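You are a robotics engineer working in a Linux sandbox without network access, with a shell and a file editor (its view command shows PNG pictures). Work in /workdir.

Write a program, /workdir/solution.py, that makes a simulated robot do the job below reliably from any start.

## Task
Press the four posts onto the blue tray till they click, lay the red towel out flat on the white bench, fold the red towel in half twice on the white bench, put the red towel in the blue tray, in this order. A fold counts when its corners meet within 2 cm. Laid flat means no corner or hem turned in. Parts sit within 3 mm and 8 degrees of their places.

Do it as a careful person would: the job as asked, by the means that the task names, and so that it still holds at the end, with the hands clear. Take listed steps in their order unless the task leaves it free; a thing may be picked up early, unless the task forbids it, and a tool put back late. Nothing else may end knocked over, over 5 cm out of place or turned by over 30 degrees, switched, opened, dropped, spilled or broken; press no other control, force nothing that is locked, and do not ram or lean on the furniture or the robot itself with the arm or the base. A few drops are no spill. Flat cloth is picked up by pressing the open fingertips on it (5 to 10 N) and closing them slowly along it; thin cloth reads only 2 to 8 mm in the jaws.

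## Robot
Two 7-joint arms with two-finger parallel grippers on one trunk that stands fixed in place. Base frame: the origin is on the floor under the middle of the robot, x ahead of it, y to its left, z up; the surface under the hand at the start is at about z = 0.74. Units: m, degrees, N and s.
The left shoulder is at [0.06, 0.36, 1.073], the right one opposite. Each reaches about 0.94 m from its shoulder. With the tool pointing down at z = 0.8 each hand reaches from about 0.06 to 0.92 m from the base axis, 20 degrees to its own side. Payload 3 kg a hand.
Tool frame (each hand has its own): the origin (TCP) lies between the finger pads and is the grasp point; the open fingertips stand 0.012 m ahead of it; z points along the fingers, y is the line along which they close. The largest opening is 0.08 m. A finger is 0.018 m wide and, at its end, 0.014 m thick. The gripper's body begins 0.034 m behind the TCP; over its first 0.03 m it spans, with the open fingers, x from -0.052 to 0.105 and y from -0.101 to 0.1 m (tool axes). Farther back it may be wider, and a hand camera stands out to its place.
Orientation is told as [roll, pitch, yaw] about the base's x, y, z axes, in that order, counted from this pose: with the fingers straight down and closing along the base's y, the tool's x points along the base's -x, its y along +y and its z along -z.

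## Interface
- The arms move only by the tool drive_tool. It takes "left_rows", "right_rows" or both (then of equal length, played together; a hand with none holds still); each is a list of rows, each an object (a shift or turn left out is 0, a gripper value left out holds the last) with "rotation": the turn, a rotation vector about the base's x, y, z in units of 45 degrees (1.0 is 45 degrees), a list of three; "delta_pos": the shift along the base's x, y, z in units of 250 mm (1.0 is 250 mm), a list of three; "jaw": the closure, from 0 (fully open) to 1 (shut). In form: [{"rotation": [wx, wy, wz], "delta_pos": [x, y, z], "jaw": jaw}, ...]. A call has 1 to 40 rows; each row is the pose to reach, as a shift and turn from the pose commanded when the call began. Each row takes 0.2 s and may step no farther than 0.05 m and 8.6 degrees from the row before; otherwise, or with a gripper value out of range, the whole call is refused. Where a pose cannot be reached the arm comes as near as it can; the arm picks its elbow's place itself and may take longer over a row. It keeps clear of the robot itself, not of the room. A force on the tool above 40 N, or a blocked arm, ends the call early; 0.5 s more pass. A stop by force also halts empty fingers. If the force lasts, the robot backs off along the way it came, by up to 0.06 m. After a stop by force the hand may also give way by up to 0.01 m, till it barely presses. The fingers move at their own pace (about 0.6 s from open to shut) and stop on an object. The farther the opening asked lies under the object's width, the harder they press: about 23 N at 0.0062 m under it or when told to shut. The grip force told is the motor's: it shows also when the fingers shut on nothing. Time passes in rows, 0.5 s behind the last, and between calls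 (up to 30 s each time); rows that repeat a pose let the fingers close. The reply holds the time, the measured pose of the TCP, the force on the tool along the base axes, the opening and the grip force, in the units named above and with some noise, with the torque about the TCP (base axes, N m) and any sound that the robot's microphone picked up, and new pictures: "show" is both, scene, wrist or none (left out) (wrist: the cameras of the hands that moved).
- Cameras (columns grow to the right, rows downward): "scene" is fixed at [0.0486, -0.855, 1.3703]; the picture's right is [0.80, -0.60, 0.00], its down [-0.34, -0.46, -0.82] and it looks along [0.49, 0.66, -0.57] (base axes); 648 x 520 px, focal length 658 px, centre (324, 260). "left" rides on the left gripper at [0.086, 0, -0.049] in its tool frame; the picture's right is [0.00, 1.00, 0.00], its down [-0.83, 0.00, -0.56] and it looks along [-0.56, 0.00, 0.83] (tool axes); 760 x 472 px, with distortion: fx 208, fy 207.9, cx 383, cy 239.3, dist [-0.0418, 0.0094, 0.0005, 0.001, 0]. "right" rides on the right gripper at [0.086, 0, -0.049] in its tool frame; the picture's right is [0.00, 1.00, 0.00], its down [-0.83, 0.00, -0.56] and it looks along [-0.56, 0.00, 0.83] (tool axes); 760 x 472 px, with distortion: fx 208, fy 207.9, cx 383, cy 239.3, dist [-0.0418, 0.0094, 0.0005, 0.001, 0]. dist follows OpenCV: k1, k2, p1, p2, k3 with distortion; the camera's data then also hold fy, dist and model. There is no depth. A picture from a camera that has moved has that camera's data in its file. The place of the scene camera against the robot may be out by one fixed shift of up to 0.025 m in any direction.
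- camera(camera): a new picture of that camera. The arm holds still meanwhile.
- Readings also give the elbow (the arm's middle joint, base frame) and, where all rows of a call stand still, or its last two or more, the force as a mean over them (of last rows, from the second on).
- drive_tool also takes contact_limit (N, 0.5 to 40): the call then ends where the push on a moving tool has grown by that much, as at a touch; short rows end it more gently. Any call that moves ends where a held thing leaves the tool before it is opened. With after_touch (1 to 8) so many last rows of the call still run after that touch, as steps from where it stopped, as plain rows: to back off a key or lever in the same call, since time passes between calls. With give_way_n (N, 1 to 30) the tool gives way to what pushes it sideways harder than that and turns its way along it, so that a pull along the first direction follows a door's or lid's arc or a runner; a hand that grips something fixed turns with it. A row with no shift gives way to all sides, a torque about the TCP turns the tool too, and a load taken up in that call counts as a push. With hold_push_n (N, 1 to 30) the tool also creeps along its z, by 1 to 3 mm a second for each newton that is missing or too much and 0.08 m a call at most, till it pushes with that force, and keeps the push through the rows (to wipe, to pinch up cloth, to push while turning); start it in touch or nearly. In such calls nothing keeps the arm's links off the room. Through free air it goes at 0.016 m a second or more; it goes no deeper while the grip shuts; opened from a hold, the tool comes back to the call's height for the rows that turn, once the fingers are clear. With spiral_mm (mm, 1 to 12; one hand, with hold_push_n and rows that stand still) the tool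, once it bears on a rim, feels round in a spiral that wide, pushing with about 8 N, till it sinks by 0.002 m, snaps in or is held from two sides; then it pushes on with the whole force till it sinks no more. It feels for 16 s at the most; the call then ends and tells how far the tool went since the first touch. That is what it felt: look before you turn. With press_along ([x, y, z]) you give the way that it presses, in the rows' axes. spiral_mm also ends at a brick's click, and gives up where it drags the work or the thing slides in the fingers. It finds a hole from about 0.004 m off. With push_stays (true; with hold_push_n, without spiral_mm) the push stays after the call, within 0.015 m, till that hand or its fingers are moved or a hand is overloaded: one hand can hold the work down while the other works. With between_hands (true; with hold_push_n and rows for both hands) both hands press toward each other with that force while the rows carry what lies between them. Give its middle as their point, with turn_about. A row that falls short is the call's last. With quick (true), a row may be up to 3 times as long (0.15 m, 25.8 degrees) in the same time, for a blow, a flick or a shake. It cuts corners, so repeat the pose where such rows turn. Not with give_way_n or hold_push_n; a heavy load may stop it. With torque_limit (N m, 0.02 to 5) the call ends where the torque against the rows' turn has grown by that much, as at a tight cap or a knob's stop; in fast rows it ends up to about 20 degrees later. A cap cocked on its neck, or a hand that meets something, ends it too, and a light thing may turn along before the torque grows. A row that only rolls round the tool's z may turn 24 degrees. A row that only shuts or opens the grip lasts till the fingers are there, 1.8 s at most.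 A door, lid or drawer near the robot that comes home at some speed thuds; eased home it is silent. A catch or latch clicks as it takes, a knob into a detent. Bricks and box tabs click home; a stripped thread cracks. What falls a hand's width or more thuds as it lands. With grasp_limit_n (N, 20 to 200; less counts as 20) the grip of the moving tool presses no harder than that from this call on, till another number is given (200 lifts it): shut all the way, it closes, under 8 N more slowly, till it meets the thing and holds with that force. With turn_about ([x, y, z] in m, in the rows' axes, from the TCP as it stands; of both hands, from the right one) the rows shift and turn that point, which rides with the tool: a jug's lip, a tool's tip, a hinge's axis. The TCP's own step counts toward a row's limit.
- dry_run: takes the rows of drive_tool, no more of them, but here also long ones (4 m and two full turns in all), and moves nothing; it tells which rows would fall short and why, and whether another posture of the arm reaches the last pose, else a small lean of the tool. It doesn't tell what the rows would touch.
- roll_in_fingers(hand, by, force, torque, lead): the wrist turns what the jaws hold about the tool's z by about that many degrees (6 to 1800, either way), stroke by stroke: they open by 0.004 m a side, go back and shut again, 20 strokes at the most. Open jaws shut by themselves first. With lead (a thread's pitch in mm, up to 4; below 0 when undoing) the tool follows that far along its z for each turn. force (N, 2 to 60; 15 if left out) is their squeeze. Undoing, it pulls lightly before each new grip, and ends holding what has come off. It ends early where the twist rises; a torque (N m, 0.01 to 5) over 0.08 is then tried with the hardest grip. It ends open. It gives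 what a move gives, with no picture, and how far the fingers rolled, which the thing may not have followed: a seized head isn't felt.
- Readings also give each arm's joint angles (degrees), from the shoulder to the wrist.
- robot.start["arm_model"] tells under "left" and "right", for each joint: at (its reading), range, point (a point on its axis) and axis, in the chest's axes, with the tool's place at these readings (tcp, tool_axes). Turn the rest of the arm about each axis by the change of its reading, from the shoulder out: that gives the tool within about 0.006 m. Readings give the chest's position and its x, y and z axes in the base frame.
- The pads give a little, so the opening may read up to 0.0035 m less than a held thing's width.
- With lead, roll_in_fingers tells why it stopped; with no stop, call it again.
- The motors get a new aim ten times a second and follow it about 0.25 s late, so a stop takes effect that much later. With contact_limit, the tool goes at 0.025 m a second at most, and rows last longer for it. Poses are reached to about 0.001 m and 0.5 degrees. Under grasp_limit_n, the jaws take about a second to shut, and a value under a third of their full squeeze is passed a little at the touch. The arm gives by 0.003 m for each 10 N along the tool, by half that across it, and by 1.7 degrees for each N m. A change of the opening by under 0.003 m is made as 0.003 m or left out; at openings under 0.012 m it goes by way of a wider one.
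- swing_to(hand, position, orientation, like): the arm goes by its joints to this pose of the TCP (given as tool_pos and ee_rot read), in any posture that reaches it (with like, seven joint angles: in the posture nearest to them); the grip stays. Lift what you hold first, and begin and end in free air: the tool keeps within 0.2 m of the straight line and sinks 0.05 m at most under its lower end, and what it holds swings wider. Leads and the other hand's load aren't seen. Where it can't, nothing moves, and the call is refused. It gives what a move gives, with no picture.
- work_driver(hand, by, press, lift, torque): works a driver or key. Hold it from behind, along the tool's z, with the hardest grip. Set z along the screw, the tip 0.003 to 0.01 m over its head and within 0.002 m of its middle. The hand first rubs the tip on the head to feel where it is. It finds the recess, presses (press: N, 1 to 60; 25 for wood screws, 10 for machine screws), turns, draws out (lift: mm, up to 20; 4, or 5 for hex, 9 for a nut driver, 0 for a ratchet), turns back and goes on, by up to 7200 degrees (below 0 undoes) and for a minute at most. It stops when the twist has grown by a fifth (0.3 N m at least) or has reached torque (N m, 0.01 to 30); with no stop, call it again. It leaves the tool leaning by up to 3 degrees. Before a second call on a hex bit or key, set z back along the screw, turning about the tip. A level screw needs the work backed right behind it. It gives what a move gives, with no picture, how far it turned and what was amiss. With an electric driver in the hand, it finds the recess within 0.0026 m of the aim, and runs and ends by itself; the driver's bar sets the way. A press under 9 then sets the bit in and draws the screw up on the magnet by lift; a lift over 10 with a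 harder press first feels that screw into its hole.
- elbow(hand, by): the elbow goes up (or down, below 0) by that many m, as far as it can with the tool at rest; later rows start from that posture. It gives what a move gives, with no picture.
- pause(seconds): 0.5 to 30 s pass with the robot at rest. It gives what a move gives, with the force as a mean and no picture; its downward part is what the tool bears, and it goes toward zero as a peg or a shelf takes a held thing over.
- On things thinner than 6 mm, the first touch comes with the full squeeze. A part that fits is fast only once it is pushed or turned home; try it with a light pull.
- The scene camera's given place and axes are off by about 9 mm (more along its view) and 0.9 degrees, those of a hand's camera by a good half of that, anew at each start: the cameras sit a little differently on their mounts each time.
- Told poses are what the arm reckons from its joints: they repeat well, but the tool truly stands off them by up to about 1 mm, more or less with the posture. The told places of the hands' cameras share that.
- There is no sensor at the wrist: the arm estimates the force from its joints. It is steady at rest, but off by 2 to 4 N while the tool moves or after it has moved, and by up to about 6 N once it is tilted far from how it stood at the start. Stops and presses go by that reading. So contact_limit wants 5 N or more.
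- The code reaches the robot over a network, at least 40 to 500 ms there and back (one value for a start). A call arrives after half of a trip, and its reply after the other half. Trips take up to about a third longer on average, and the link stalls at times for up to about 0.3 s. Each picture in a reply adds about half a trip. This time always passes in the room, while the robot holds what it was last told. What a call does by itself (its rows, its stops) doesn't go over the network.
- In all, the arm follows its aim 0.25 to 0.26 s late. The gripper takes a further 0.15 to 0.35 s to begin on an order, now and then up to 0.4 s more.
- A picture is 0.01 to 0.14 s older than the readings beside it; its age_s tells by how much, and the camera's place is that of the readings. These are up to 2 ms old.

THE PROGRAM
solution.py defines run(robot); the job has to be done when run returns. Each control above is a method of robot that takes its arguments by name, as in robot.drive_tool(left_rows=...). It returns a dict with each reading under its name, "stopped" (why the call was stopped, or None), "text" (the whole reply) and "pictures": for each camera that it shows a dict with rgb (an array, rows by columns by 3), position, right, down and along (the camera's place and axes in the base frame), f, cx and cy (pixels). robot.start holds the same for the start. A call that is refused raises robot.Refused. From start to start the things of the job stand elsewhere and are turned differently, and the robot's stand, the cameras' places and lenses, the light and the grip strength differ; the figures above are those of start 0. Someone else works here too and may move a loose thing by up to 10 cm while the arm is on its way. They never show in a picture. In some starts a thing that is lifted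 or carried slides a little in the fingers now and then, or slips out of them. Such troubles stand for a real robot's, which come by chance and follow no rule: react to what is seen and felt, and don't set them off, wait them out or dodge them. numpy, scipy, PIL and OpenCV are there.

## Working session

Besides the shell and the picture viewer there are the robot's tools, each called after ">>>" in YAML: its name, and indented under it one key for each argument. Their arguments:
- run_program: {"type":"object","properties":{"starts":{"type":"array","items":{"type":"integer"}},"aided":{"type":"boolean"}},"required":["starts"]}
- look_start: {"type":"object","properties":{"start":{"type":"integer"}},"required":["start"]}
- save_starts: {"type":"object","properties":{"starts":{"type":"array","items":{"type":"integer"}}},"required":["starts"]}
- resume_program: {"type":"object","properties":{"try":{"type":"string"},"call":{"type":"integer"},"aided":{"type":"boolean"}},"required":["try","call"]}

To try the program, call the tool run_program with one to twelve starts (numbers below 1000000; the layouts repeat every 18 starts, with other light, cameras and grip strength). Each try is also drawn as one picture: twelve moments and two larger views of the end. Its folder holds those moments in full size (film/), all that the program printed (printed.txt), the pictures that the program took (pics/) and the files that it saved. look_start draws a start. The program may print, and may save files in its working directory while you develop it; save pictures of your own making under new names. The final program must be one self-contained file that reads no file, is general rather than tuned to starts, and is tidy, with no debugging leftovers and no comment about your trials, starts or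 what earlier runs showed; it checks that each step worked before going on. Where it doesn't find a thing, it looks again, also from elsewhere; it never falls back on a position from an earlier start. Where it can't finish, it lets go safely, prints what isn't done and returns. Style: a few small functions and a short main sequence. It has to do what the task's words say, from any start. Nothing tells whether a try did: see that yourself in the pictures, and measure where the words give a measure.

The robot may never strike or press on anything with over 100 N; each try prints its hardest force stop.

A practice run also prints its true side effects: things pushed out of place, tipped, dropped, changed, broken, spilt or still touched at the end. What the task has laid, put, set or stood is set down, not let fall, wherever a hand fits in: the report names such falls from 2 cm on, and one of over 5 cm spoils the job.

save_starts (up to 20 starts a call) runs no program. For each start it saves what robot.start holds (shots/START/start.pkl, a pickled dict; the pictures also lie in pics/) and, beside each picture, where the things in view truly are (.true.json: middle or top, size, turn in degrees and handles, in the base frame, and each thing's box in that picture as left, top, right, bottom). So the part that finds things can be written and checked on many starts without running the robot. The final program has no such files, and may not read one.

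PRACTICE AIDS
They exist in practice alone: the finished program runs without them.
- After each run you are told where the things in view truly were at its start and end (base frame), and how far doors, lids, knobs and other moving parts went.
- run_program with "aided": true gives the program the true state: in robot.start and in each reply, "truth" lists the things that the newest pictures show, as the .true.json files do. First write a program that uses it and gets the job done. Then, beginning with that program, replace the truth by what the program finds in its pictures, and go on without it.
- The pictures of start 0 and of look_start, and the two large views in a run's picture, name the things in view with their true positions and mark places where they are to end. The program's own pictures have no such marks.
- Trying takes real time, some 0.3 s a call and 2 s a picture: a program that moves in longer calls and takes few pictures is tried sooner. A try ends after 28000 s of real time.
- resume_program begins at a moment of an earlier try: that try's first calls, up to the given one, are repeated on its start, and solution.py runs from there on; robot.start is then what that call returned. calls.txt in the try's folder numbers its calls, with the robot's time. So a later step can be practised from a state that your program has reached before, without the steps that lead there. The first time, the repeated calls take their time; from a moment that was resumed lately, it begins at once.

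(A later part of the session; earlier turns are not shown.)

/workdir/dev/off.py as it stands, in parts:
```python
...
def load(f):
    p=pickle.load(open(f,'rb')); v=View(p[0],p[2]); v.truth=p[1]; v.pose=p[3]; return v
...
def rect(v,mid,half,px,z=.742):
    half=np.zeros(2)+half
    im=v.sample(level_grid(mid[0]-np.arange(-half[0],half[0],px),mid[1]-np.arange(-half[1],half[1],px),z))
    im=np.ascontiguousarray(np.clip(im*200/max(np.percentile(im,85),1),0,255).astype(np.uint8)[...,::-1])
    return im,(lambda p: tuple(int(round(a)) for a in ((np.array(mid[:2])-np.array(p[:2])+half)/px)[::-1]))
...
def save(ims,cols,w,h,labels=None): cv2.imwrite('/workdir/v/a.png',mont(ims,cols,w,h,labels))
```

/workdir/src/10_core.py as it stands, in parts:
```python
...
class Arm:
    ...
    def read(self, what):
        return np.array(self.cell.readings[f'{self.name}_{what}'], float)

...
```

```bash
cd /workdir; cat src/20_vision.py
```

```text
# ---------------------------------------------------------------- pictures

class View:
    """A white-balanced picture and the camera that took it."""

    def __init__(self, picture, mount=np.zeros(6)):
        self.picture = picture
        rgb = cv2.GaussianBlur(picture['rgb'].astype(np.float32), (0, 0), .6) + 1
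        grey = rgb[(rgb.min(2) > .65 * rgb.max(2)) & (rgb[..., 1] > 60)]
        self.rgb = rgb / np.median(grey / grey[:, 1:2], 0) if len(grey) else rgb
        self.lens = np.array([[picture['f'], 0, picture['cx']], [0, picture.get('fy', picture['f']), picture['cy']],
                              [0, 0, 1]], float)
        self.distortion = np.array(picture.get('dist', np.zeros(5)), float)
        self.correct(mount)

    def correct(self, mount):
        """Place the camera by its told pose and a correction (shift, turn) in its own axes."""
        told = np.column_stack([self.picture[key] for key in ('right', 'down', 'along')])
        self.eye = self.picture['position'] + told @ mount[:3]
        self.axes = told @ Rotation.from_rotvec(mount[3:]).as_matrix()

    def pixels(self, points):
        local = (np.asarray(points) - self.eye) @ self.axes
        x, y = np.moveaxis(local[..., :2] / np.maximum(local[..., 2:], 1e-3), -1, 0)
        k1, k2, p1, p2, _ = self.distortion
        square = x * x + y * y
        gain = 1 + k1 * square + k2 * square ** 2
        bent = np.stack([x * gain + 2 * p1 * x * y + p2 * (square + 2 * x * x),
                         y * gain + 2 * p2 * x * y + p1 * (square + 2 * y * y)], -1)
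        return bent * np.diag(self.lens)[:2] + self.lens[:2, 2]

    def spots(self, pixels, z=BENCH):
        """Where the rays through pixels meet the level z."""
        flat = cv2.undistortPoints(np.reshape(pixels, (-1, 1, 2)).astype(float), self.lens, self.distortion)[:, 0]
        rays = np.c_[flat, np.ones(len(flat))] @ self.axes.T
        return self.eye[:2] + rays[:, :2] * (z - self.eye[2]) / np.minimum(rays[:, 2:], -1e-3)

    def sample(self, points):
        """The colours at a grid (rows, columns, 3) of points; 0 outside the picture."""
        return cv2.remap(self.rgb, self.pixels(points).astype(np.float32), None, cv2.INTER_LINEAR)

    def outlines(self, has_colour, least=25):
        mask = has_colour(cv2.resize(self.rgb, None, fx=2, fy=2)).astype(np.uint8)
        found = cv2.findContours(mask, cv2.RETR_EXTERNAL, cv2.CHAIN_APPROX_NONE)[0]
        return [outline[:, 0] / 2 - .25 for outline in found if cv2.contourArea(outline) >= 4 * least]

    def holds(self, outline):
        return outline.min() > 1 and (outline.max(0) < np.array(self.rgb.shape[1::-1]) - 2).all()


def is_yellow(rgb):
    r, g, b = np.moveaxis(rgb, -1, 0)
    return (g - b > .3 * g) & (g > .62 * r) & (r > 25) & (r > .95 * g)


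def is_blue(rgb):
    r, g, b = np.moveaxis(rgb, -1, 0)
    return (b - r > .27 * b) & (b > 1.12 * g) & (b > 18)


def box_round(spots):
    """Middle, long side, short side and direction of the long side of the least rectangle round spots."""
    middle, (a, b), yaw = cv2.minAreaRect((1000 * spots).astype(np.float32))
    return np.array(middle) / 1000, max(a, b) / 1000, min(a, b) / 1000, yaw + 90 * (b > a)


def area_of(spots):
    return cv2.contourArea((1000 * spots).astype(np.float32)) / 1e6


def rings(profile, angles=range(0, 360, 15)):
    """Points on circles (place along x, radius) about the x axis; angles count from the top."""
    return np.array([[(x, *(radius * heading(angle))[::-1]) for angle in angles] for x, radius in profile])


# A post's surface, with its socket toward +x.
POST = rings([(POST_LENGTH / 2, POST_RADIUS)] + [(-POST_LENGTH / 2 + .006 * (1 - heading(a)[1]), POST_RADIUS * heading(a)[0])
                                                 for a in (0, 20, 40, 60, 75, 90)]).reshape(-1, 3)
FAN = np.column_stack([heading(angle) for angle in range(0, 360, 15)])


def lying(post, points=POST, floor=BENCH):
    """Points of a post that lies at (x, y, direction of its socket), in the base frame."""
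    return np.concatenate([points[..., :2] @ spin(post[2]).T + post[:2], points[..., 2:] + floor + POST_RADIUS], -1)


def overhang(view, outline, points):
    """By how many pixels the picture of a convex body stands out over an outline, in each direction."""
    return (view.pixels(points) @ FAN).max(0) - (outline @ FAN).max(0)


def socket_signs(view, post, floor):
    """How plainly the picture shows this post's ring, and its hole where that faces the camera."""
    facing = int(bearing([view.eye[2] - floor, (view.eye[:2] - post[:2]) @ heading(post[2] + 90)]))
    skin = rings([(x, POST_RADIUS) for x in np.arange(.005, .0181, .0005)], range(facing - 40, facing + 41, 8))
    shade = view.sample(lying(post, skin, floor))[..., 0].mean(1) + 1
    ring = (1 - 2 * shade[5:-5] / (shade[:-10] + shade[10:])).max()
    hole = lying(post, rings([(POST_LENGTH / 2, .002)]), floor)
    shown = unit(view.eye - hole[0, 0])[:2] @ heading(post[2])
    darkness = 1 - view.sample(hole)[..., 0].mean() / np.median(shade)
    return min(ring, .04), np.clip(shown - .15, 0, .3) * (darkness - .18 - .4 * shown)


def find_posts(cell, view):
    """The posts that lie in full view, as (pose, outline, how sure its direction is)."""
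    found = []
    for outline in filter(view.holds, view.outlines(is_yellow)):
        middle, length, _, yaw = box_round(view.spots(outline, BENCH + POST_RADIUS))
        if not .04 < length < .11 or cell.clearance(np.r_[middle, BENCH + .03]) < -.012 or middle[1] < cell.tray[1] - .3:
            continue
        if any(np.linalg.norm(view.spots(outline, TRAY_RIM + .03) - cell.pins()[pin], axis=1).min() < .016 for pin in cell.fitted):
            continue
        floor = floor_at(cell, middle)
        fits = [least_squares(lambda post: overhang(view, outline, lying(post, floor=floor)), [*middle, yaw + flip],
                              x_scale=[.001, .001, 3], max_nfev=12) for flip in (0, 180)]
        signs = [sum(socket_signs(view, fit.x, floor)) - .15 * fit.fun.std() for fit in fits]
        best = fits[int(np.argmax(signs))]
        size = np.linalg.norm(np.ptp(outline, axis=0))
        if best.fun.std() < .3 + .022 * size and abs(best.fun.mean()) < .6 + .03 * size:
            found.append((best.x, outline, abs(signs[0] - signs[1])))
    return found


def floor_at(cell, spot):
    return TRAY_FLOOR if cell.tray is not None and cell.beside_tray(spot) < 0 else BENCH


def find_tray(view):
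    """The tray's middle and the direction of its short sides, or None."""
    for outline in sorted(view.outlines(is_blue, 800), key=len, reverse=True):
        spots = view.spots(outline, TRAY_RIM - .004)
        middle, length, width, yaw = box_round(spots)
        if np.abs([width, length] - 2 * TRAY_HALF).max() < .028 and area_of(spots) > .75 * length * width:
            return np.array([*middle, yaw + 90])
    return None


def find_leaflet(view):
    """The middle of the leaflet's foot and the way it leans, from the two blue figures low on it; or None."""
    figures = []
    for outline in filter(view.holds, view.outlines(is_blue, 80)):
        spots = view.spots(outline, BENCH + .055)
        if .004 < area_of(spots) < .04:
            moments = cv2.moments(outline.astype(np.float32))
            figures.append(view.spots([moments['m10'] / moments['m00'], moments['m01'] / moments['m00']], BENCH + .055)[0])
    for left, right in sorted(itertools.permutations(figures, 2), key=lambda pair: pair[0][0] + pair[1][0]):
        yaw = wrap(bearing(left - right) - 90)
        if abs(np.linalg.norm(left - right) - .202) < .018 and abs(yaw) < 30:
            return np.array([*((left + right) / 2 - .035 * heading(yaw)), yaw])
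    return None


def level_grid(xs, ys, z=BENCH):
    return np.stack(np.meshgrid(xs, ys, [z], indexing='ij'), -1)[:, :, 0]


def find_front(view, y):
    """The x of the bench's front edge near y: the first long, sharp step from the dark floor to the bright top."""
    xs = np.arange(.2, .62, .002)
    shade = np.log(view.sample(level_grid(xs, np.arange(y - .25, y + .25, .004)))[..., 1] + 5)
    smooth = cv2.blur(shade, (9, 3))
    grain = cv2.blur(np.abs(shade - cv2.blur(shade, (5, 5))), (9, 3))
    plain = np.median(smooth - 8 * grain, axis=1)
    seen = np.median(shade, axis=1) > np.log(6)
    return xs[4 + np.argmax((plain[8:] - plain[:-8]) * seen[:-8])]


def find_end(cell, view):
    """The y of the bench's left edge, by the wall: the sharpest step into shade there."""
    ys = cell.tray[1] + BENCH_LEFT + np.arange(-.04, .2, .002)
    shade = np.log(view.sample(level_grid(cell.front + np.arange(.03, .45, .004), ys))[..., 1] + 5)
    steps = np.median(np.where(shade[:, 6:] > np.log(6), shade[:, :-6] - shade[:, 6:], 0), axis=0)
    log('end', ys[3 + steps.argmax()], steps.max())  # DEV
    return ys[3 + steps.argmax()] if steps.max() > .12 else cell.end


def find_pin(view, guess):
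    """The place of the bare pin near a guess: a grey disc amid the blue. Or None."""
    steps = np.arange(-32, 33) * .0005
    r, _, b = np.moveaxis(view.sample(level_grid(guess[0] + steps, guess[1] + steps, PIN_TOP - .002)), -1, 0)
    blue = np.clip((b - r) / (b + 1) / .45, 0, 1).astype(np.float32)
    radii = np.hypot(*np.meshgrid(steps[17:-17], steps[17:-17]))
    disc, ring = radii < .0038, (radii > .0045) & (radii < .007)
    match = cv2.matchTemplate(blue, (ring / ring.sum() - disc / disc.sum()).astype(np.float32), cv2.TM_CCORR)
    log('pin match', match.max())  # DEV
    return guess + steps[15:-15][list(np.unravel_index(match.argmax(), match.shape))] if match.max() > .36 else None


def shows_yellow(view, points):
    """Whether a post's colour fills the places of a grid of points in the picture."""
    return np.mean(is_yellow(view.sample(points))) > .9


def find_heap(cell, view):
    """The spots that the crumpled towel covers, as a tree to search; or None."""
    spots = level_grid(cell.front + np.arange(0, BENCH_DEPTH, .004), np.arange(cell.tray[1], cell.end, .004), BENCH + .015)
    r, g, _ = np.moveaxis(view.sample(spots), -1, 0)
    red = cv2.morphologyEx(((r > 1.6 * g) & (r > 20)).astype(np.uint8), cv2.MORPH_OPEN, np.ones((2, 2)))
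    red = cv2.morphologyEx(red, cv2.MORPH_CLOSE, np.ones((7, 7))) > 0
    return cKDTree(spots[red][:, :2]) if red.any() else None


def calibrate(cell, views):
    """Correct the mounts of the hands' cameras so that all their views agree on where the posts lie."""
    arms = list(views)
    sights = [(arms.index(arm), view, *sight) for arm in arms for view in views[arm] for sight in find_posts(cell, view)]
    posts, matched = [], []
    for camera, view, post, outline, _ in sorted(sights, key=lambda sight: -sight[4]):
        gaps = [np.linalg.norm(post[:2] - known[:2]) for known in posts]
        if min(gaps, default=1) > .03:
            posts.append(post)
            gaps.append(0)
        matched.append((camera, view, int(np.argmin(gaps)), outline))

    def errors(x):
        parts = [x[:12] / np.tile([.004, .004, .006, .006, .006, .006], 2)]
        for camera, view, index, outline in matched:
            view.correct(x[6 * camera:6 * camera + 6])
            ahead, behind = overhang(view, outline, lying(x[12 + 3 * index:15 + 3 * index])).reshape(2, -1)
            parts += [ahead - behind, .2 * (ahead + behind - np.mean(ahead + behind))]
        return np.concatenate(parts)

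    scale = np.r_[np.tile([.001] * 3 + [.003] * 3, 2), np.tile([.001, .001, 3], len(posts))]
    x = least_squares(errors, np.r_[np.zeros(12), np.ravel(posts)], loss='soft_l1', x_scale=scale, max_nfev=25).x
    for camera, arm in enumerate(arms):
        arm.mount = x[6 * camera:6 * camera + 6]
        for view in views[arm]:
            view.correct(arm.mount)
    counts = np.bincount([index for _, _, index, _ in matched], minlength=len(posts))
    log('calibrated', x[:12], counts, x[12:].reshape(-1, 3))  # DEV
    return [x[12 + 3 * index:15 + 3 * index] for index in np.argsort(-counts)[:4] if counts[index] > 1]
```

```bash
cd /workdir; cat runs/085_start57/log.txt | cut -c1-190 | sed -n '/ 60 tray/,/ 262 /p' | grep -v " plan "; ls runs/085_start62/*.pkl | tail -5; cat dev/pv.py; grep "kept" runs/085_start62/log.txt | tail -18 | tr '\n' ';'; grep calibrated runs/085_start62/log.txt
```

```text
  60 tray [0.4756, -0.2821, 101.6328] leaflet [0.6813, -0.182, 2.7196]
  65   t 40.9 right [0.5283, -0.0796, 0.9064, 102.3, -27.1] F [0.7, 0.0, -1.2] w 0.0799 0.1 q [11.0, 14.0, 16.0, 130.0, 40.0, 37.0, -109.0]
  66   t 42.1 right [0.5281, -0.0792, 0.8267, 102.3, -27.2] F [0.5, -1.5, 0.6] w 0.0421 0.0 q [10.0, 24.0, 18.0, 129.0, 44.0, 28.0, -116.0]
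  68 kept 11 right
  69 there True (np.float32(0.0045664907), np.float64(-0.03788436431398703))
  70   t 43.6 right [0.5284, -0.0796, 0.7852, 102.4, -27.2] F [1.7, 0.0, 0.1] w 0.0421 0.0 q [9.0, 31.0, 19.0, 127.0, 46.0, 24.0, -120.0]
  72   t 45.5 right [0.5281, -0.0795, 0.7568, 102.3, -27.1] F [1.3, -0.2, -0.3] w 0.0421 0.0 q [9.0, 35.0, 20.0, 125.0, 47.0, 21.0, -122.0]
  74   t 47.3 right [0.528, -0.0795, 0.7567, 102.3, -27.1] F [1.2, -0.4, -0.3] w 0.0197 39.1 q [9.0, 35.0, 20.0, 125.0, 47.0, 21.0, -122.0]
  78   t 49.1 right [0.5281, -0.08, 0.9062, 102.3, -27.1] F [1.5, -0.1, -1.6] w 0.0197 38.9 q [9.0, 14.0, 18.0, 131.0, 39.0, 37.0, -108.0]
  81   t 51.0 right [0.5319, -0.0889, 0.9061, 94.2, -25.1] F [1.6, -0.6, -0.6] w 0.0 27.4 q [10.0, 12.0, 17.0, 132.0, 39.0, 32.0, -101.0]
  81       ['heard: thud', 'stopped (right hand): the held thing left the tool; the commanded pose is now the measured one']
  86   t 54.6 right [0.42, -0.3319, 1.0499, 360.0, 14.9] F [0.3, -0.3, -1.1] w 0.0 28.4 q [-7.0, -23.0, 10.0, 143.0, 5.0, 74.0, 0.0]
  89   t 57.5 right [0.6247, -0.4079, 0.9298, -120.6, 63.0] F [1.6, -1.5, 1.0] w 0.0 28.1 q [-31.0, 18.0, 12.0, 127.0, 79.0, 59.0, 41.0]
  92   t 60.4 right [0.5638, -0.0942, 0.9284, 329.9, 14.8] F [0.8, 0.3, -0.9] w 0.0 27.7 q [33.0, 18.0, -9.0, 115.0, 18.0, 57.0, 44.0]
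  94 kept 12 right
  96   t 62.5 right [0.503, -0.0476, 1.0275, -30.2, 14.7] F [1.2, 0.3, -0.3] w 0.0 28.3 q [37.0, 5.0, -6.0, 118.0, 15.0, 65.0, 54.0]
  98 kept 13 right
 100   t 65.6 right [0.5039, -0.2966, 1.0276, -30.2, 14.9] F [0.8, -0.3, -1.4] w 0.0 28.1 q [15.0, -7.0, -10.0, 132.0, 8.0, 68.0, 32.0]
 103 kept 14 right
 105   t 68.8 right [0.4087, 0.1166, 1.0277, 0.0, 15.0] F [0.1, 0.9, -1.0] w 0.0 28.4 q [38.0, 15.0, 14.0, 104.0, 9.0, 70.0, 48.0]
 107 kept 15 right
 111   t 72.3 right [0.6536, 0.0519, 1.0276, -30.2, 15.1] F [0.2, -0.2, -1.8] w 0.0 28.3 q [22.0, 41.0, 14.0, 65.0, 4.0, 82.0, 63.0]
 112 kept 16 right
 113 posts [[0.508, 0.0568, 246.202], [0.6132, -0.0637, 122.272]]
 116   t 75.8 right [0.5106, 0.0632, 0.9068, 66.3, 30.1] F [0.0, 1.1, -0.9] w 0.0 28.3 q [33.0, 42.0, 18.0, 81.0, -20.0, 89.0, -11.0]
 118   t 77.5 right [0.5101, 0.0624, 0.8262, 426.2, 29.8] F [-1.0, 1.5, 1.0] w 0.0416 0.1 q [33.0, 48.0, 17.0, 82.0, -22.0, 81.0, -9.0]
 120 kept 17 right
 120 there True (np.float32(0.0072135925), np.float64(0.0))
 121   t 79.1 right [0.5106, 0.063, 0.7849, 426.1, 30.0] F [-0.4, 0.6, 1.0] w 0.0416 0.0 q [34.0, 53.0, 16.0, 80.0, -23.0, 79.0, -8.0]
 124   t 81.1 right [0.5106, 0.0632, 0.7568, 426.1, 30.0] F [0.6, 0.2, 0.2] w 0.0416 0.0 q [34.0, 56.0, 16.0, 79.0, -23.0, 77.0, -8.0]
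 126   t 82.8 right [0.5105, 0.0631, 0.7567, 426.1, 30.0] F [0.7, 0.2, 0.1] w 0.0194 39.3 q [34.0, 56.0, 16.0, 79.0, -23.0, 77.0, -8.0]
 129   t 84.6 right [0.5102, 0.0624, 0.907, 426.1, 30.0] F [-0.8, 1.4, -0.4] w 0.0194 38.9 q [33.0, 42.0, 18.0, 81.0, -20.0, 89.0, -11.0]
 132   t 86.4 right [0.3719, 0.1008, 0.9063, 390.2, 29.8] F [0.6, -0.1, -0.2] w 0.0194 39.0 q [49.0, 29.0, 4.0, 101.0, 10.0, 78.0, 18.0]
 134   t 87.8 right [0.3722, 0.1011, 0.8017, 390.3, 29.8] F [-0.1, -0.3, -0.3] w 0.0194 39.1 q [49.0, 39.0, 4.0, 101.0, 9.0, 68.0, 17.0]
 138   t 90.4 right [0.3721, 0.1011, 0.7573, 390.3, 29.9] F [-0.1, -0.2, 2.0] w 0.0194 38.9 q [49.0, 45.0, 4.0, 99.0, 9.0, 64.0, 16.0]
 141   t 92.0 right [0.372, 0.101, 0.7561, 390.3, 30.0] F [0.2, 1.4, -0.1] w 0.0416 0.1 q [49.0, 45.0, 4.0, 99.0, 9.0, 64.0, 16.0]
 143   t 93.6 right [0.3714, 0.1006, 0.9063, 390.2, 29.8] F [0.8, 0.0, -0.8] w 0.0416 0.0 q [48.0, 29.0, 5.0, 101.0, 9.0, 78.0, 19.0]
 144   t 95.0 right [0.5505, 0.0566, 0.9283, 359.9, 15.3] F [1.4, 1.2, -0.2] w 0.0416 0.0 q [44.0, 32.0, -7.0, 92.0, 14.0, 69.0, 31.0]
 146 kept 18 right
 148   t 97.2 right [0.5072, -0.0323, 1.0275, 0.1, 14.8] F [1.6, 0.3, -0.9] w 0.0416 0.1 q [48.0, 11.0, -15.0, 110.0, 11.0, 73.0, 28.0]
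 149 kept 19 right
 152   t 100.3 right [0.5081, -0.281, 1.0269, 0.2, 15.1] F [-0.1, 0.6, -1.6] w 0.0416 0.0 q [24.0, -5.0, -15.0, 128.0, 1.0, 71.0, 9.0]
 153 kept 20 right
 155   t 102.7 right [0.4025, 0.1363, 1.0272, 30.3, 14.9] F [1.3, 0.3, -0.6] w 0.0416 0.0 q [42.0, 20.0, 14.0, 96.0, 2.0, 78.0, 24.0]
 157 kept 21 right
 160   t 106.0 right [0.6529, 0.0521, 1.0284, -29.9, 14.9] F [0.7, 0.1, -2.0] w 0.0416 0.1 q [39.0, 41.0, -12.0, 65.0, 21.0, 84.0, 55.0]
 162 kept 22 right
 162 posts [[0.3689, 0.0939, 210.7434], [0.6135, -0.0637, 122.45]]
 168   t 112.6 right [0.3744, 0.0971, 0.9073, -149.2, -26.8] F [0.1, -0.5, -0.5] w 0.0416 0.1 q [35.0, 28.0, 19.0, 104.0, 2.0, 74.0, -157.0]
 170   t 113.8 right [0.3745, 0.0973, 0.8266, 210.8, -26.9] F [-0.9, 0.1, 1.0] w 0.0416 0.0 q [36.0, 36.0, 18.0, 104.0, -1.0, 66.0, -157.0]
 172 kept 23 right
 172 there False (np.float32(0.0049461722), np.float64(-0.12929096039362653))
 173   t 115.7 right [0.3744, 0.0967, 0.9063, 210.7, -26.7] F [-0.2, 0.3, -0.5] w 0.0416 0.1 q [36.0, 28.0, 19.0, 104.0, 2.0, 74.0, -157.0]
 178   t 120.8 right [0.406, 0.1154, 0.9282, 390.0, 14.8] F [1.2, -0.5, -1.6] w 0.0416 0.1 q [64.0, 24.0, -13.0, 106.0, 12.0, 65.0, 15.0]
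 180 kept 24 right
 182   t 123.7 right [0.5029, -0.016, 1.0268, 30.1, 14.9] F [-0.7, 0.0, -0.2] w 0.0416 0.1 q [49.0, 14.0, -13.0, 106.0, 5.0, 76.0, 4.0]
 184 kept 25 right
 186   t 126.0 right [0.5031, -0.2674, 1.0261, 30.0, 14.9] F [-0.4, 0.0, -0.3] w 0.0416 0.1 q [26.0, -5.0, -12.0, 129.0, -5.0, 70.0, -14.0]
 188 kept 26 right
 191   t 129.3 right [0.4034, 0.1337, 1.0279, 29.9, 15.1] F [1.3, -0.4, -0.7] w 0.0416 0.0 q [58.0, 20.0, -5.0, 96.0, 8.0, 78.0, 20.0]
 194 kept 27 right
 196   t 132.7 right [0.6529, 0.0526, 1.0279, -30.0, 15.0] F [0.1, 0.0, -1.1] w 0.0416 0.1 q [42.0, 42.0, -17.0, 64.0, 24.0, 84.0, 54.0]
 198 kept 28 right
 198 posts [[0.3911, 0.1582, 217.4586], [0.6145, -0.0639, 122.1258]]
 202   t 136.2 right [0.3967, 0.1618, 0.906, 37.5, 29.9] F [0.1, -0.9, -0.8] w 0.0416 0.0 q [42.0, 42.0, 16.0, 80.0, -1.0, 87.0, 20.0]
 204   t 137.4 right [0.3967, 0.162, 0.8266, 397.5, 29.9] F [-0.6, 0.7, 1.0] w 0.0416 0.1 q [43.0, 49.0, 16.0, 80.0, -2.0, 80.0, 20.0]
 205 kept 29 right
 205 there True (np.float32(0.007342994), np.float64(0.0))
 207   t 138.9 right [0.3971, 0.1621, 0.7844, 397.5, 29.9] F [0.2, 0.0, -0.5] w 0.0416 0.1 q [44.0, 54.0, 15.0, 79.0, -3.0, 77.0, 20.0]
 209   t 140.8 right [0.3973, 0.1617, 0.7566, 397.5, 29.8] F [-0.1, 0.0, -0.1] w 0.0416 0.1 q [44.0, 57.0, 14.0, 78.0, -4.0, 75.0, 19.0]
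 211   t 142.7 right [0.3972, 0.1616, 0.7565, 397.5, 29.9] F [-0.2, 0.2, -0.1] w 0.0197 38.6 q [44.0, 57.0, 14.0, 78.0, -4.0, 75.0, 19.0]
 214   t 145.4 right [0.3957, 0.1622, 0.9062, 397.5, 29.9] F [0.7, -0.2, -2.3] w 0.0197 39.3 q [42.0, 42.0, 17.0, 80.0, -1.0, 87.0, 20.0]
 218   t 147.2 right [0.372, 0.101, 0.9066, 389.9, 30.0] F [0.5, -0.3, -1.3] w 0.0197 38.5 q [49.0, 29.0, 4.0, 101.0, 9.0, 78.0, 19.0]
 220   t 148.6 right [0.3719, 0.1021, 0.8012, 390.0, 29.9] F [0.0, -0.2, -1.3] w 0.0197 38.3 q [49.0, 40.0, 4.0, 100.0, 9.0, 68.0, 17.0]
 224   t 151.2 right [0.3718, 0.1015, 0.7563, 390.0, 30.0] F [-0.1, -0.2, -0.6] w 0.0197 39.2 q [49.0, 45.0, 4.0, 99.0, 9.0, 64.0, 17.0]
 225   t 153.0 right [0.3717, 0.1014, 0.7563, 390.0, 30.0] F [0.0, -0.4, -1.4] w 0.0416 0.0 q [49.0, 45.0, 4.0, 99.0, 9.0, 64.0, 17.0]
 227   t 154.6 right [0.3714, 0.1008, 0.9066, 390.0, 29.8] F [0.1, 0.6, -1.5] w 0.0416 0.1 q [48.0, 29.0, 5.0, 101.0, 9.0, 78.0, 19.0]
 229   t 156.1 right [0.4276, 0.1801, 0.9276, 389.9, 15.1] F [-1.1, 0.0, -0.5] w 0.0416 0.0 q [48.0, 35.0, 8.0, 88.0, 2.0, 71.0, 24.0]
 230 kept 30 right
 233   t 158.3 right [0.5038, -0.0163, 1.0269, 30.0, 14.8] F [1.1, -0.2, -2.5] w 0.0416 0.0 q [31.0, 13.0, 7.0, 106.0, 0.0, 76.0, 8.0]
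 234 kept 31 right
 237   t 161.3 right [0.5081, -0.2804, 1.0274, 0.2, 15.2] F [0.2, -1.0, -1.5] w 0.0416 0.1 q [15.0, -4.0, -6.0, 128.0, 2.0, 71.0, 8.0]
 238 kept 32 right
 242   t 164.7 right [0.4041, 0.1329, 1.0272, 29.8, 14.9] F [0.3, 0.0, -0.6] w 0.0416 0.1 q [39.0, 20.0, 17.0, 97.0, 1.0, 78.0, 25.0]
 244 kept 33 right
 247   t 168.0 right [0.6533, 0.0519, 1.0273, -29.8, 15.1] F [0.7, -1.1, -0.7] w 0.0416 0.0 q [36.0, 41.0, -8.0, 64.0, 18.0, 83.0, 56.0]
 249 kept 34 right
 249 posts [[0.3634, 0.1009, 210.4908], [0.6145, -0.064, 121.933]]
 257   t 174.6 right [0.3688, 0.1043, 0.9069, -149.7, -26.8] F [-0.1, 0.1, 0.0] w 0.0416 0.2 q [36.0, 29.0, 20.0, 104.0, 2.0, 74.0, -156.0]
 259   t 176.0 right [0.3688, 0.1047, 0.8258, 210.7, -27.0] F [0.2, 0.3, -1.1] w 0.0416 0.1 q [36.0, 37.0, 19.0, 104.0, -1.0, 66.0, -156.0]
 261 kept 35 right
 261 there True (np.float32(0.005323291), np.float64(0.01852531002967404))
 263   t 177.6 right [0.3688, 0.1041, 0.7842, 210.6, -27.1] F [-0.2, 0.1, -1.5] w 0.0416 0.1 q [38.0, 41.0, 17.0, 103.0, -1.0, 62.0, -156.0]
 270   t 179.6 right [0.3686, 0.1044, 0.7564, 210.6, -27.0] F [0.8, 0.2, -0.7] w 0.0416 0.2 q [38.0, 45.0, 17.0, 102.0, -2.0, 60.0, -156.0]
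 272   t 181.1 right [0.3686, 0.1044, 0.7566, 210.6, -27.0] F [0.8, 0.1, -0.6] w 0.0197 39.1 q [38.0, 45.0, 17.0, 102.0, -2.0, 60.0, -156.0]
 277   t 182.9 right [0.3685, 0.1039, 0.9061, 210.6, -27.0] F [-0.5, -0.1, -1.7] w 0.0197 39.2 q [36.0, 29.0, 19.0, 103.0, 2.0, 74.0, -156.0]
 285   t 187.6 right [0.6111, -0.3301, 0.9301, 140.1, 62.9] F [0.4, 0.2, 2.1] w 0.0197 39.2 q [11.0, 10.0, 2.0, 138.0, -107.0, 48.0, -35.0]
 288   t 189.0 right [0.6107, -0.3296, 0.83, 140.2, 62.9] F [0.1, -0.1, 3.3] w 0.0197 39.2 q [12.0, 25.0, 2.0, 133.0, -115.0, 52.0, -23.0]
 290 kept 36 right
 290 pin match 0.7164999842643738
 290 held [-0.0052, 0.0001] 0.0214 0.0198
 290 pin [0.6477, -0.3608] [0.6502, -0.3633] [0.0039, -0.0034]
 293   t 191.1 right [0.6435, -0.3571, 0.8115, 140.3, 62.9] F [0.3, -0.2, 2.3] w 0.0197 39.0 q [9.0, 31.0, 0.0, 127.0, -118.0, 50.0, -22.0]
 296   t 192.9 right [0.6433, -0.3572, 0.7953, 140.2, 62.9] F [-0.1, -0.1, 2.4] w 0.0197 38.8 q [9.0, 33.0, 0.0, 126.0, -119.0, 51.0, -21.0]
 300   t 195.1 right [0.6435, -0.3572, 0.7924, 140.0, 63.2] F [-4.4, -0.5, 20.6] w 0.0197 39.2 q [9.0, 34.0, 0.0, 125.0, -119.0, 51.0, -20.0]
 300       ['heard: snap']
 304   t 197.3 right [0.6434, -0.3571, 0.7925, 139.9, 62.9] F [0.6, 0.6, 2.4] w 0.0338 0.0 q [9.0, 34.0, 0.0, 126.0, -119.0, 51.0, -20.0]
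 307   t 200.3 right [0.6118, -0.331, 0.9228, 140.3, 62.9] F [0.9, 0.5, 1.9] w 0.0338 0.0 q [11.0, 11.0, 1.0, 137.0, -108.0, 48.0, -34.0]
 312   t 203.8 right [0.4005, 0.123, 0.9281, 30.1, 15.0] F [1.0, 0.4, -0.9] w 0.0338 0.1 q [37.0, 25.0, 18.0, 105.0, -1.0, 65.0, 25.0]
 314 kept 37 right
 317   t 205.8 right [0.5063, -0.0315, 1.0271, -0.1, 15.1] F [0.4, -0.1, -0.4] w 0.0338 0.0 q [25.0, 11.0, 9.0, 110.0, 7.0, 72.0, 31.0]
 319 kept 38 right
 321   t 208.3 right [0.5021, -0.2973, 1.0274, -29.9, 14.9] F [1.5, 0.9, -0.1] w 0.0338 0.1 q [9.0, -8.0, -4.0, 132.0, 9.0, 68.0, 31.0]
 323 kept 39 right
 327   t 211.1 right [0.4055, 0.1196, 1.0273, 0.2, 15.0] F [0.2, 1.3, -1.3] w 0.0338 0.1 q [38.0, 16.0, 14.0, 104.0, 8.0, 71.0, 48.0]
 329 kept 40 right
 332   t 213.8 right [0.6522, 0.0529, 1.0275, -30.0, 15.3] F [-0.5, 0.5, -1.0] w 0.0338 0.0 q [23.0, 41.0, 14.0, 65.0, 5.0, 81.0, 62.0]
 333 kept 41 right
 333 posts [[0.6146, -0.0644, 122.479]]
 337   t 216.8 right [0.6185, -0.0699, 0.9068, -57.2, -10.0] F [1.2, 0.0, 0.0] w 0.0338 0.1 q [49.0, 27.0, -21.0, 110.0, -1.0, 45.0, 88.0]
 339   t 218.5 right [0.6182, -0.07, 0.8267, 302.7, -10.0] F [1.8, 0.1, -1.4] w 0.0416 0.1 q [47.0, 35.0, -19.0, 110.0, 2.0, 36.0, 88.0]
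 341 kept 42 right
 341 there True (np.float32(0.0048868656), np.float64(0.0))
 342   t 220.2 right [0.6184, -0.0697, 0.7845, 302.7, -10.0] F [0.9, -0.5, -0.5] w 0.0416 0.1 q [46.0, 40.0, -18.0, 108.0, 3.0, 32.0, 88.0]
 344   t 222.1 right [0.6188, -0.07, 0.7567, 302.7, -10.0] F [0.4, 0.2, -0.6] w 0.0416 0.1 q [46.0, 44.0, -17.0, 107.0, 3.0, 30.0, 88.0]
 346   t 223.7 right [0.6184, -0.0697, 0.7567, 302.7, -10.0] F [0.7, 0.1, -0.7] w 0.0194 39.0 q [46.0, 44.0, -17.0, 107.0, 3.0, 30.0, 88.0]
 350   t 225.4 right [0.6181, -0.0701, 0.9067, 302.7, -10.0] F [1.2, -0.1, 0.4] w 0.0194 39.1 q [49.0, 27.0, -21.0, 110.0, -1.0, 44.0, 88.0]
 354   t 227.4 right [0.3719, 0.0993, 0.9065, 360.4, -10.0] F [1.4, 0.4, -1.3] w 0.0194 39.0 q [56.0, 13.0, 1.0, 130.0, -16.0, 33.0, 70.0]
 357   t 228.9 right [0.3731, 0.0988, 0.8012, 360.2, -10.0] F [2.1, 0.1, -0.4] w 0.0194 39.2 q [58.0, 27.0, -2.0, 128.0, -22.0, 20.0, 76.0]
 361   t 231.5 right [0.373, 0.0992, 0.7567, 359.9, -10.0] F [1.6, -0.4, -0.4] w 0.0194 38.9 q [59.0, 34.0, -4.0, 126.0, -23.0, 16.0, 78.0]
 363   t 233.0 right [0.3729, 0.0992, 0.7567, 359.9, -10.1] F [1.7, -0.5, -0.1] w 0.0424 0.1 q [59.0, 34.0, -4.0, 126.0, -23.0, 16.0, 78.0]
 365   t 234.6 right [0.373, 0.0987, 0.9067, 360.0, -10.1] F [1.4, -1.0, -1.0] w 0.0424 0.0 q [56.0, 13.0, 1.0, 130.0, -16.0, 32.0, 70.0]
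 368   t 237.5 right [0.6518, -0.0852, 0.9284, 330.2, 14.9] F [0.1, 1.2, -1.1] w 0.0424 0.1 q [21.0, 32.0, 1.0, 94.0, 12.0, 64.0, 46.0]
 371 kept 43 right
 373   t 239.7 right [0.5054, -0.0305, 1.0276, 0.2, 14.7] F [-0.2, -1.8, -0.9] w 0.0424 0.0 q [23.0, 10.0, 12.0, 110.0, 6.0, 72.0, 32.0]
 375 kept 44 right
 377   t 242.7 right [0.502, -0.2955, 1.0278, -29.9, 15.1] F [-0.3, 1.2, 0.0] w 0.0424 0.0 q [7.0, -7.0, -2.0, 132.0, 9.0, 68.0, 31.0]
 379 kept 45 right
 383   t 246.0 right [0.4073, 0.1179, 1.0275, -0.2, 14.9] F [-0.4, 0.2, -1.5] w 0.0424 0.1 q [38.0, 15.0, 14.0, 104.0, 8.0, 70.0, 48.0]
 384 kept 46 right
 388   t 249.6 right [0.6515, 0.0534, 1.0281, -29.8, 15.2] F [0.5, -0.2, -0.9] w 0.0424 0.1 q [22.0, 41.0, 14.0, 65.0, 4.0, 82.0, 63.0]
 390 kept 47 right
 390 posts [[0.3639, 0.0969, 180.5182]]
 397   t 256.7 right [0.3708, 0.0969, 0.9067, -179.7, -26.9] F [0.5, 0.3, -1.5] w 0.0424 0.0 q [32.0, 24.0, 19.0, 112.0, 14.0, 64.0, -138.0]
 399   t 257.9 right [0.3708, 0.0974, 0.8262, 180.3, -27.1] F [0.2, -0.1, -1.3] w 0.0424 0.1 q [35.0, 32.0, 16.0, 112.0, 14.0, 55.0, -140.0]
 401 kept 48 right
 401 there True (np.float32(0.008141935), np.float64(-0.006675267579316868))
 403   t 259.4 right [0.3708, 0.0972, 0.7849, 180.4, -27.0] F [-1.7, 0.2, 0.1] w 0.0424 0.0 q [35.0, 37.0, 16.0, 111.0, 13.0, 51.0, -141.0]
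 404   t 261.3 right [0.3702, 0.0971, 0.7563, 180.4, -26.9] F [0.1, 0.2, -0.9] w 0.0424 0.0 q [35.0, 41.0, 16.0, 110.0, 12.0, 49.0, -141.0]
 406   t 262.9 right [0.3705, 0.0969, 0.7563, 180.3, -26.9] F [0.0, -0.1, -0.8] w 0.0197 38.8 q [35.0, 41.0, 16.0, 110.0, 12.0, 49.0, -141.0]
 410   t 264.9 right [0.3705, 0.0971, 0.9063, 180.3, -27.0] F [-1.0, 0.5, -1.3] w 0.0197 39.6 q [33.0, 24.0, 18.0, 112.0, 15.0, 64.0, -138.0]
 419   t 269.1 right [0.5773, -0.0931, 0.9297, 120.0, 63.0] F [0.0, 0.5, 0.7] w 0.0197 39.4 q [53.0, 28.0, -10.0, 111.0, -59.0, 75.0, -43.0]
 422   t 270.5 right [0.5773, -0.0926, 0.83, 120.0, 63.0] F [-0.2, 1.8, 1.6] w 0.0197 38.6 q [52.0, 40.0, -10.0, 107.0, -60.0, 70.0, -36.0]
 424 kept 49 right
 424 pin match 0.7476000189781189
 424 held [-0.0043, 0.0004] 0.0215 0.0207
 424 pin [0.6022, -0.1363] [0.6027, -0.1373] [0.0018, -0.0039]
 427   t 272.6 right [0.6004, -0.1325, 0.8126, 120.1, 63.0] F [0.0, 1.2, 0.8] w 0.0197 38.6 q [49.0, 42.0, -12.0, 108.0, -63.0, 66.0, -35.0]
 431   t 274.4 right [0.6007, -0.133, 0.7951, 120.2, 63.0] F [-0.5, 0.5, 1.3] w 0.0197 38.9 q [48.0, 44.0, -12.0, 107.0, -63.0, 65.0, -34.0]
 435   t 276.6 right [0.6009, -0.1324, 0.79, 120.1, 63.4] F [-6.3, -3.1, 24.0] w 0.0197 39.3 q [48.0, 45.0, -11.0, 106.0, -63.0, 65.0, -34.0]
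 435       ['heard: snap']
 440   t 279.0 right [0.6007, -0.1321, 0.79, 120.2, 63.4] F [-0.2, 0.7, 1.8] w 0.0338 0.0 q [48.0, 45.0, -12.0, 106.0, -63.0, 65.0, -34.0]
 443   t 281.2 right [0.577, -0.0935, 0.9227, 119.9, 62.6] F [1.3, -0.4, 1.2] w 0.0338 0.0 q [52.0, 29.0, -9.0, 111.0, -59.0, 75.0, -42.0]
 446   t 283.8 right [0.4005, 0.1182, 0.9283, 30.2, 15.0] F [0.2, 0.7, 0.8] w 0.0338 0.0 q [50.0, 24.0, 3.0, 106.0, 5.0, 64.0, 20.0]
 448 kept 50 right
 450   t 285.9 right [0.5061, -0.0309, 1.0273, -0.1, 14.9] F [0.1, 0.9, -1.1] w 0.0338 0.0 q [39.0, 10.0, -5.0, 110.0, 10.0, 72.0, 30.0]
 452 kept 51 right
 454   t 288.1 right [0.5065, -0.2816, 1.028, -0.2, 15.1] F [1.1, -0.2, -0.2] w 0.0338 0.0 q [25.0, -5.0, -16.0, 128.0, 2.0, 71.0, 9.0]
 456 kept 52 right
 458   t 290.7 right [0.4012, 0.1368, 1.0267, 30.1, 15.3] F [1.0, -0.6, -1.2] w 0.0338 0.1 q [41.0, 20.0, 14.0, 96.0, 1.0, 78.0, 25.0]
 460 kept 53 right
 463   t 293.4 right [0.6516, 0.0538, 1.0274, -30.0, 15.2] F [1.2, -1.0, -0.4] w 0.0338 0.1 q [39.0, 41.0, -12.0, 64.0, 21.0, 84.0, 55.0]
 464 kept 54 right
 464 posts []
 468   t 297.1 right [0.42, -0.3308, 1.0497, 0.1, 14.8] F [-0.4, -0.7, -2.2] w 0.0338 0.0 q [-6.0, -23.0, 10.0, 143.0, 4.0, 74.0, 0.0]
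runs/085_start62/p027_right.pkl
runs/085_start62/p028_right.pkl
runs/085_start62/p029_right.pkl
runs/085_start62/p030_right.pkl
runs/085_start62/p031_right.pkl
exec(open('/workdir/dev/off.py').read())
d=sorted(glob.glob('/workdir/runs/*'))[-1] if len(sys.argv)<4 else glob.glob('/workdir/runs/'+sys.argv[3]+'*')[0]
fs=sorted(glob.glob(d+'/p*.pkl')); sel=eval(sys.argv[1]); cols=int(sys.argv[2])
fs=[f for f in fs if int(f.split('/')[-1][1:4]) in sel]; ims=[]
for f in fs:
    v=load(f); im=np.ascontiguousarray(v.picture['rgb'][...,::-1]); im=cv2.resize(im,None,fx=2,fy=2,interpolation=cv2.INTER_CUBIC); c=truthc(v)
    if c is not None:
        for k,p in enumerate(v.pixels(c)): u=tuple((2*p+.5).round().astype(int).clip(-5000,5000).tolist()); cv2.circle(im,u,4,(0,255,0),1); cv2.putText(im,str(k),(u[0]+5,u[1]+5),0,.6,(255,255,0),2)
    ims.append(im[0:750,0:1000] if 'scene' in f else im[330:810,446:1086] if v.pose[2]<.9 else im[100:760,320:1200])
w=1560//cols; save(ims,cols,w,w*3//4,[f.split('/')[-1][:-4] for f in fs])
 125 kept 14 right; 146 kept 15 right; 165 kept 16 right; 186 kept 17 right; 195 kept 18 right; 205 kept 19 right; 214 kept 20 right; 225 kept 21 right; 236 kept 22 right; 244 kept 23 right; 253 kept 24 right; 262 kept 25 right; 270 kept 26 right; 279 kept 27 right; 289 kept 28 right; 301 kept 29 right; 310 kept 30 right; 320 kept 31 right;  49 calibrated [-0.0045, 0.0006, -0.0065, 0.0013, -0.002, 0.0063, 0.0034, 0.003, 0.0017, -0.0062, 0.0043, 0.016] [8, 8, 8, 8] [[0.4527, 0.0252, 352.9984], [0.6404, -0.0881, 4.4144], [0.5678, -0.0565, 139.7753], [0.6206, 0.0301, 241.5156]]
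```

```bash
cd /workdir; cat > dev/tC1.py <<'EOF'
exec(open('/workdir/dev/off.py').read())
ims=[]
for n in (12,13,15,51,53,43):
    v=load('/workdir/runs/085_start57/p%03d_right.pkl'%n); im,to=rect(v,[.45,-.05],.09,.0004,z=.75); ims.append(im)
save(ims,3,450,450)
EOF
python3 dev/tC1.py
```

```text
(no output)
```

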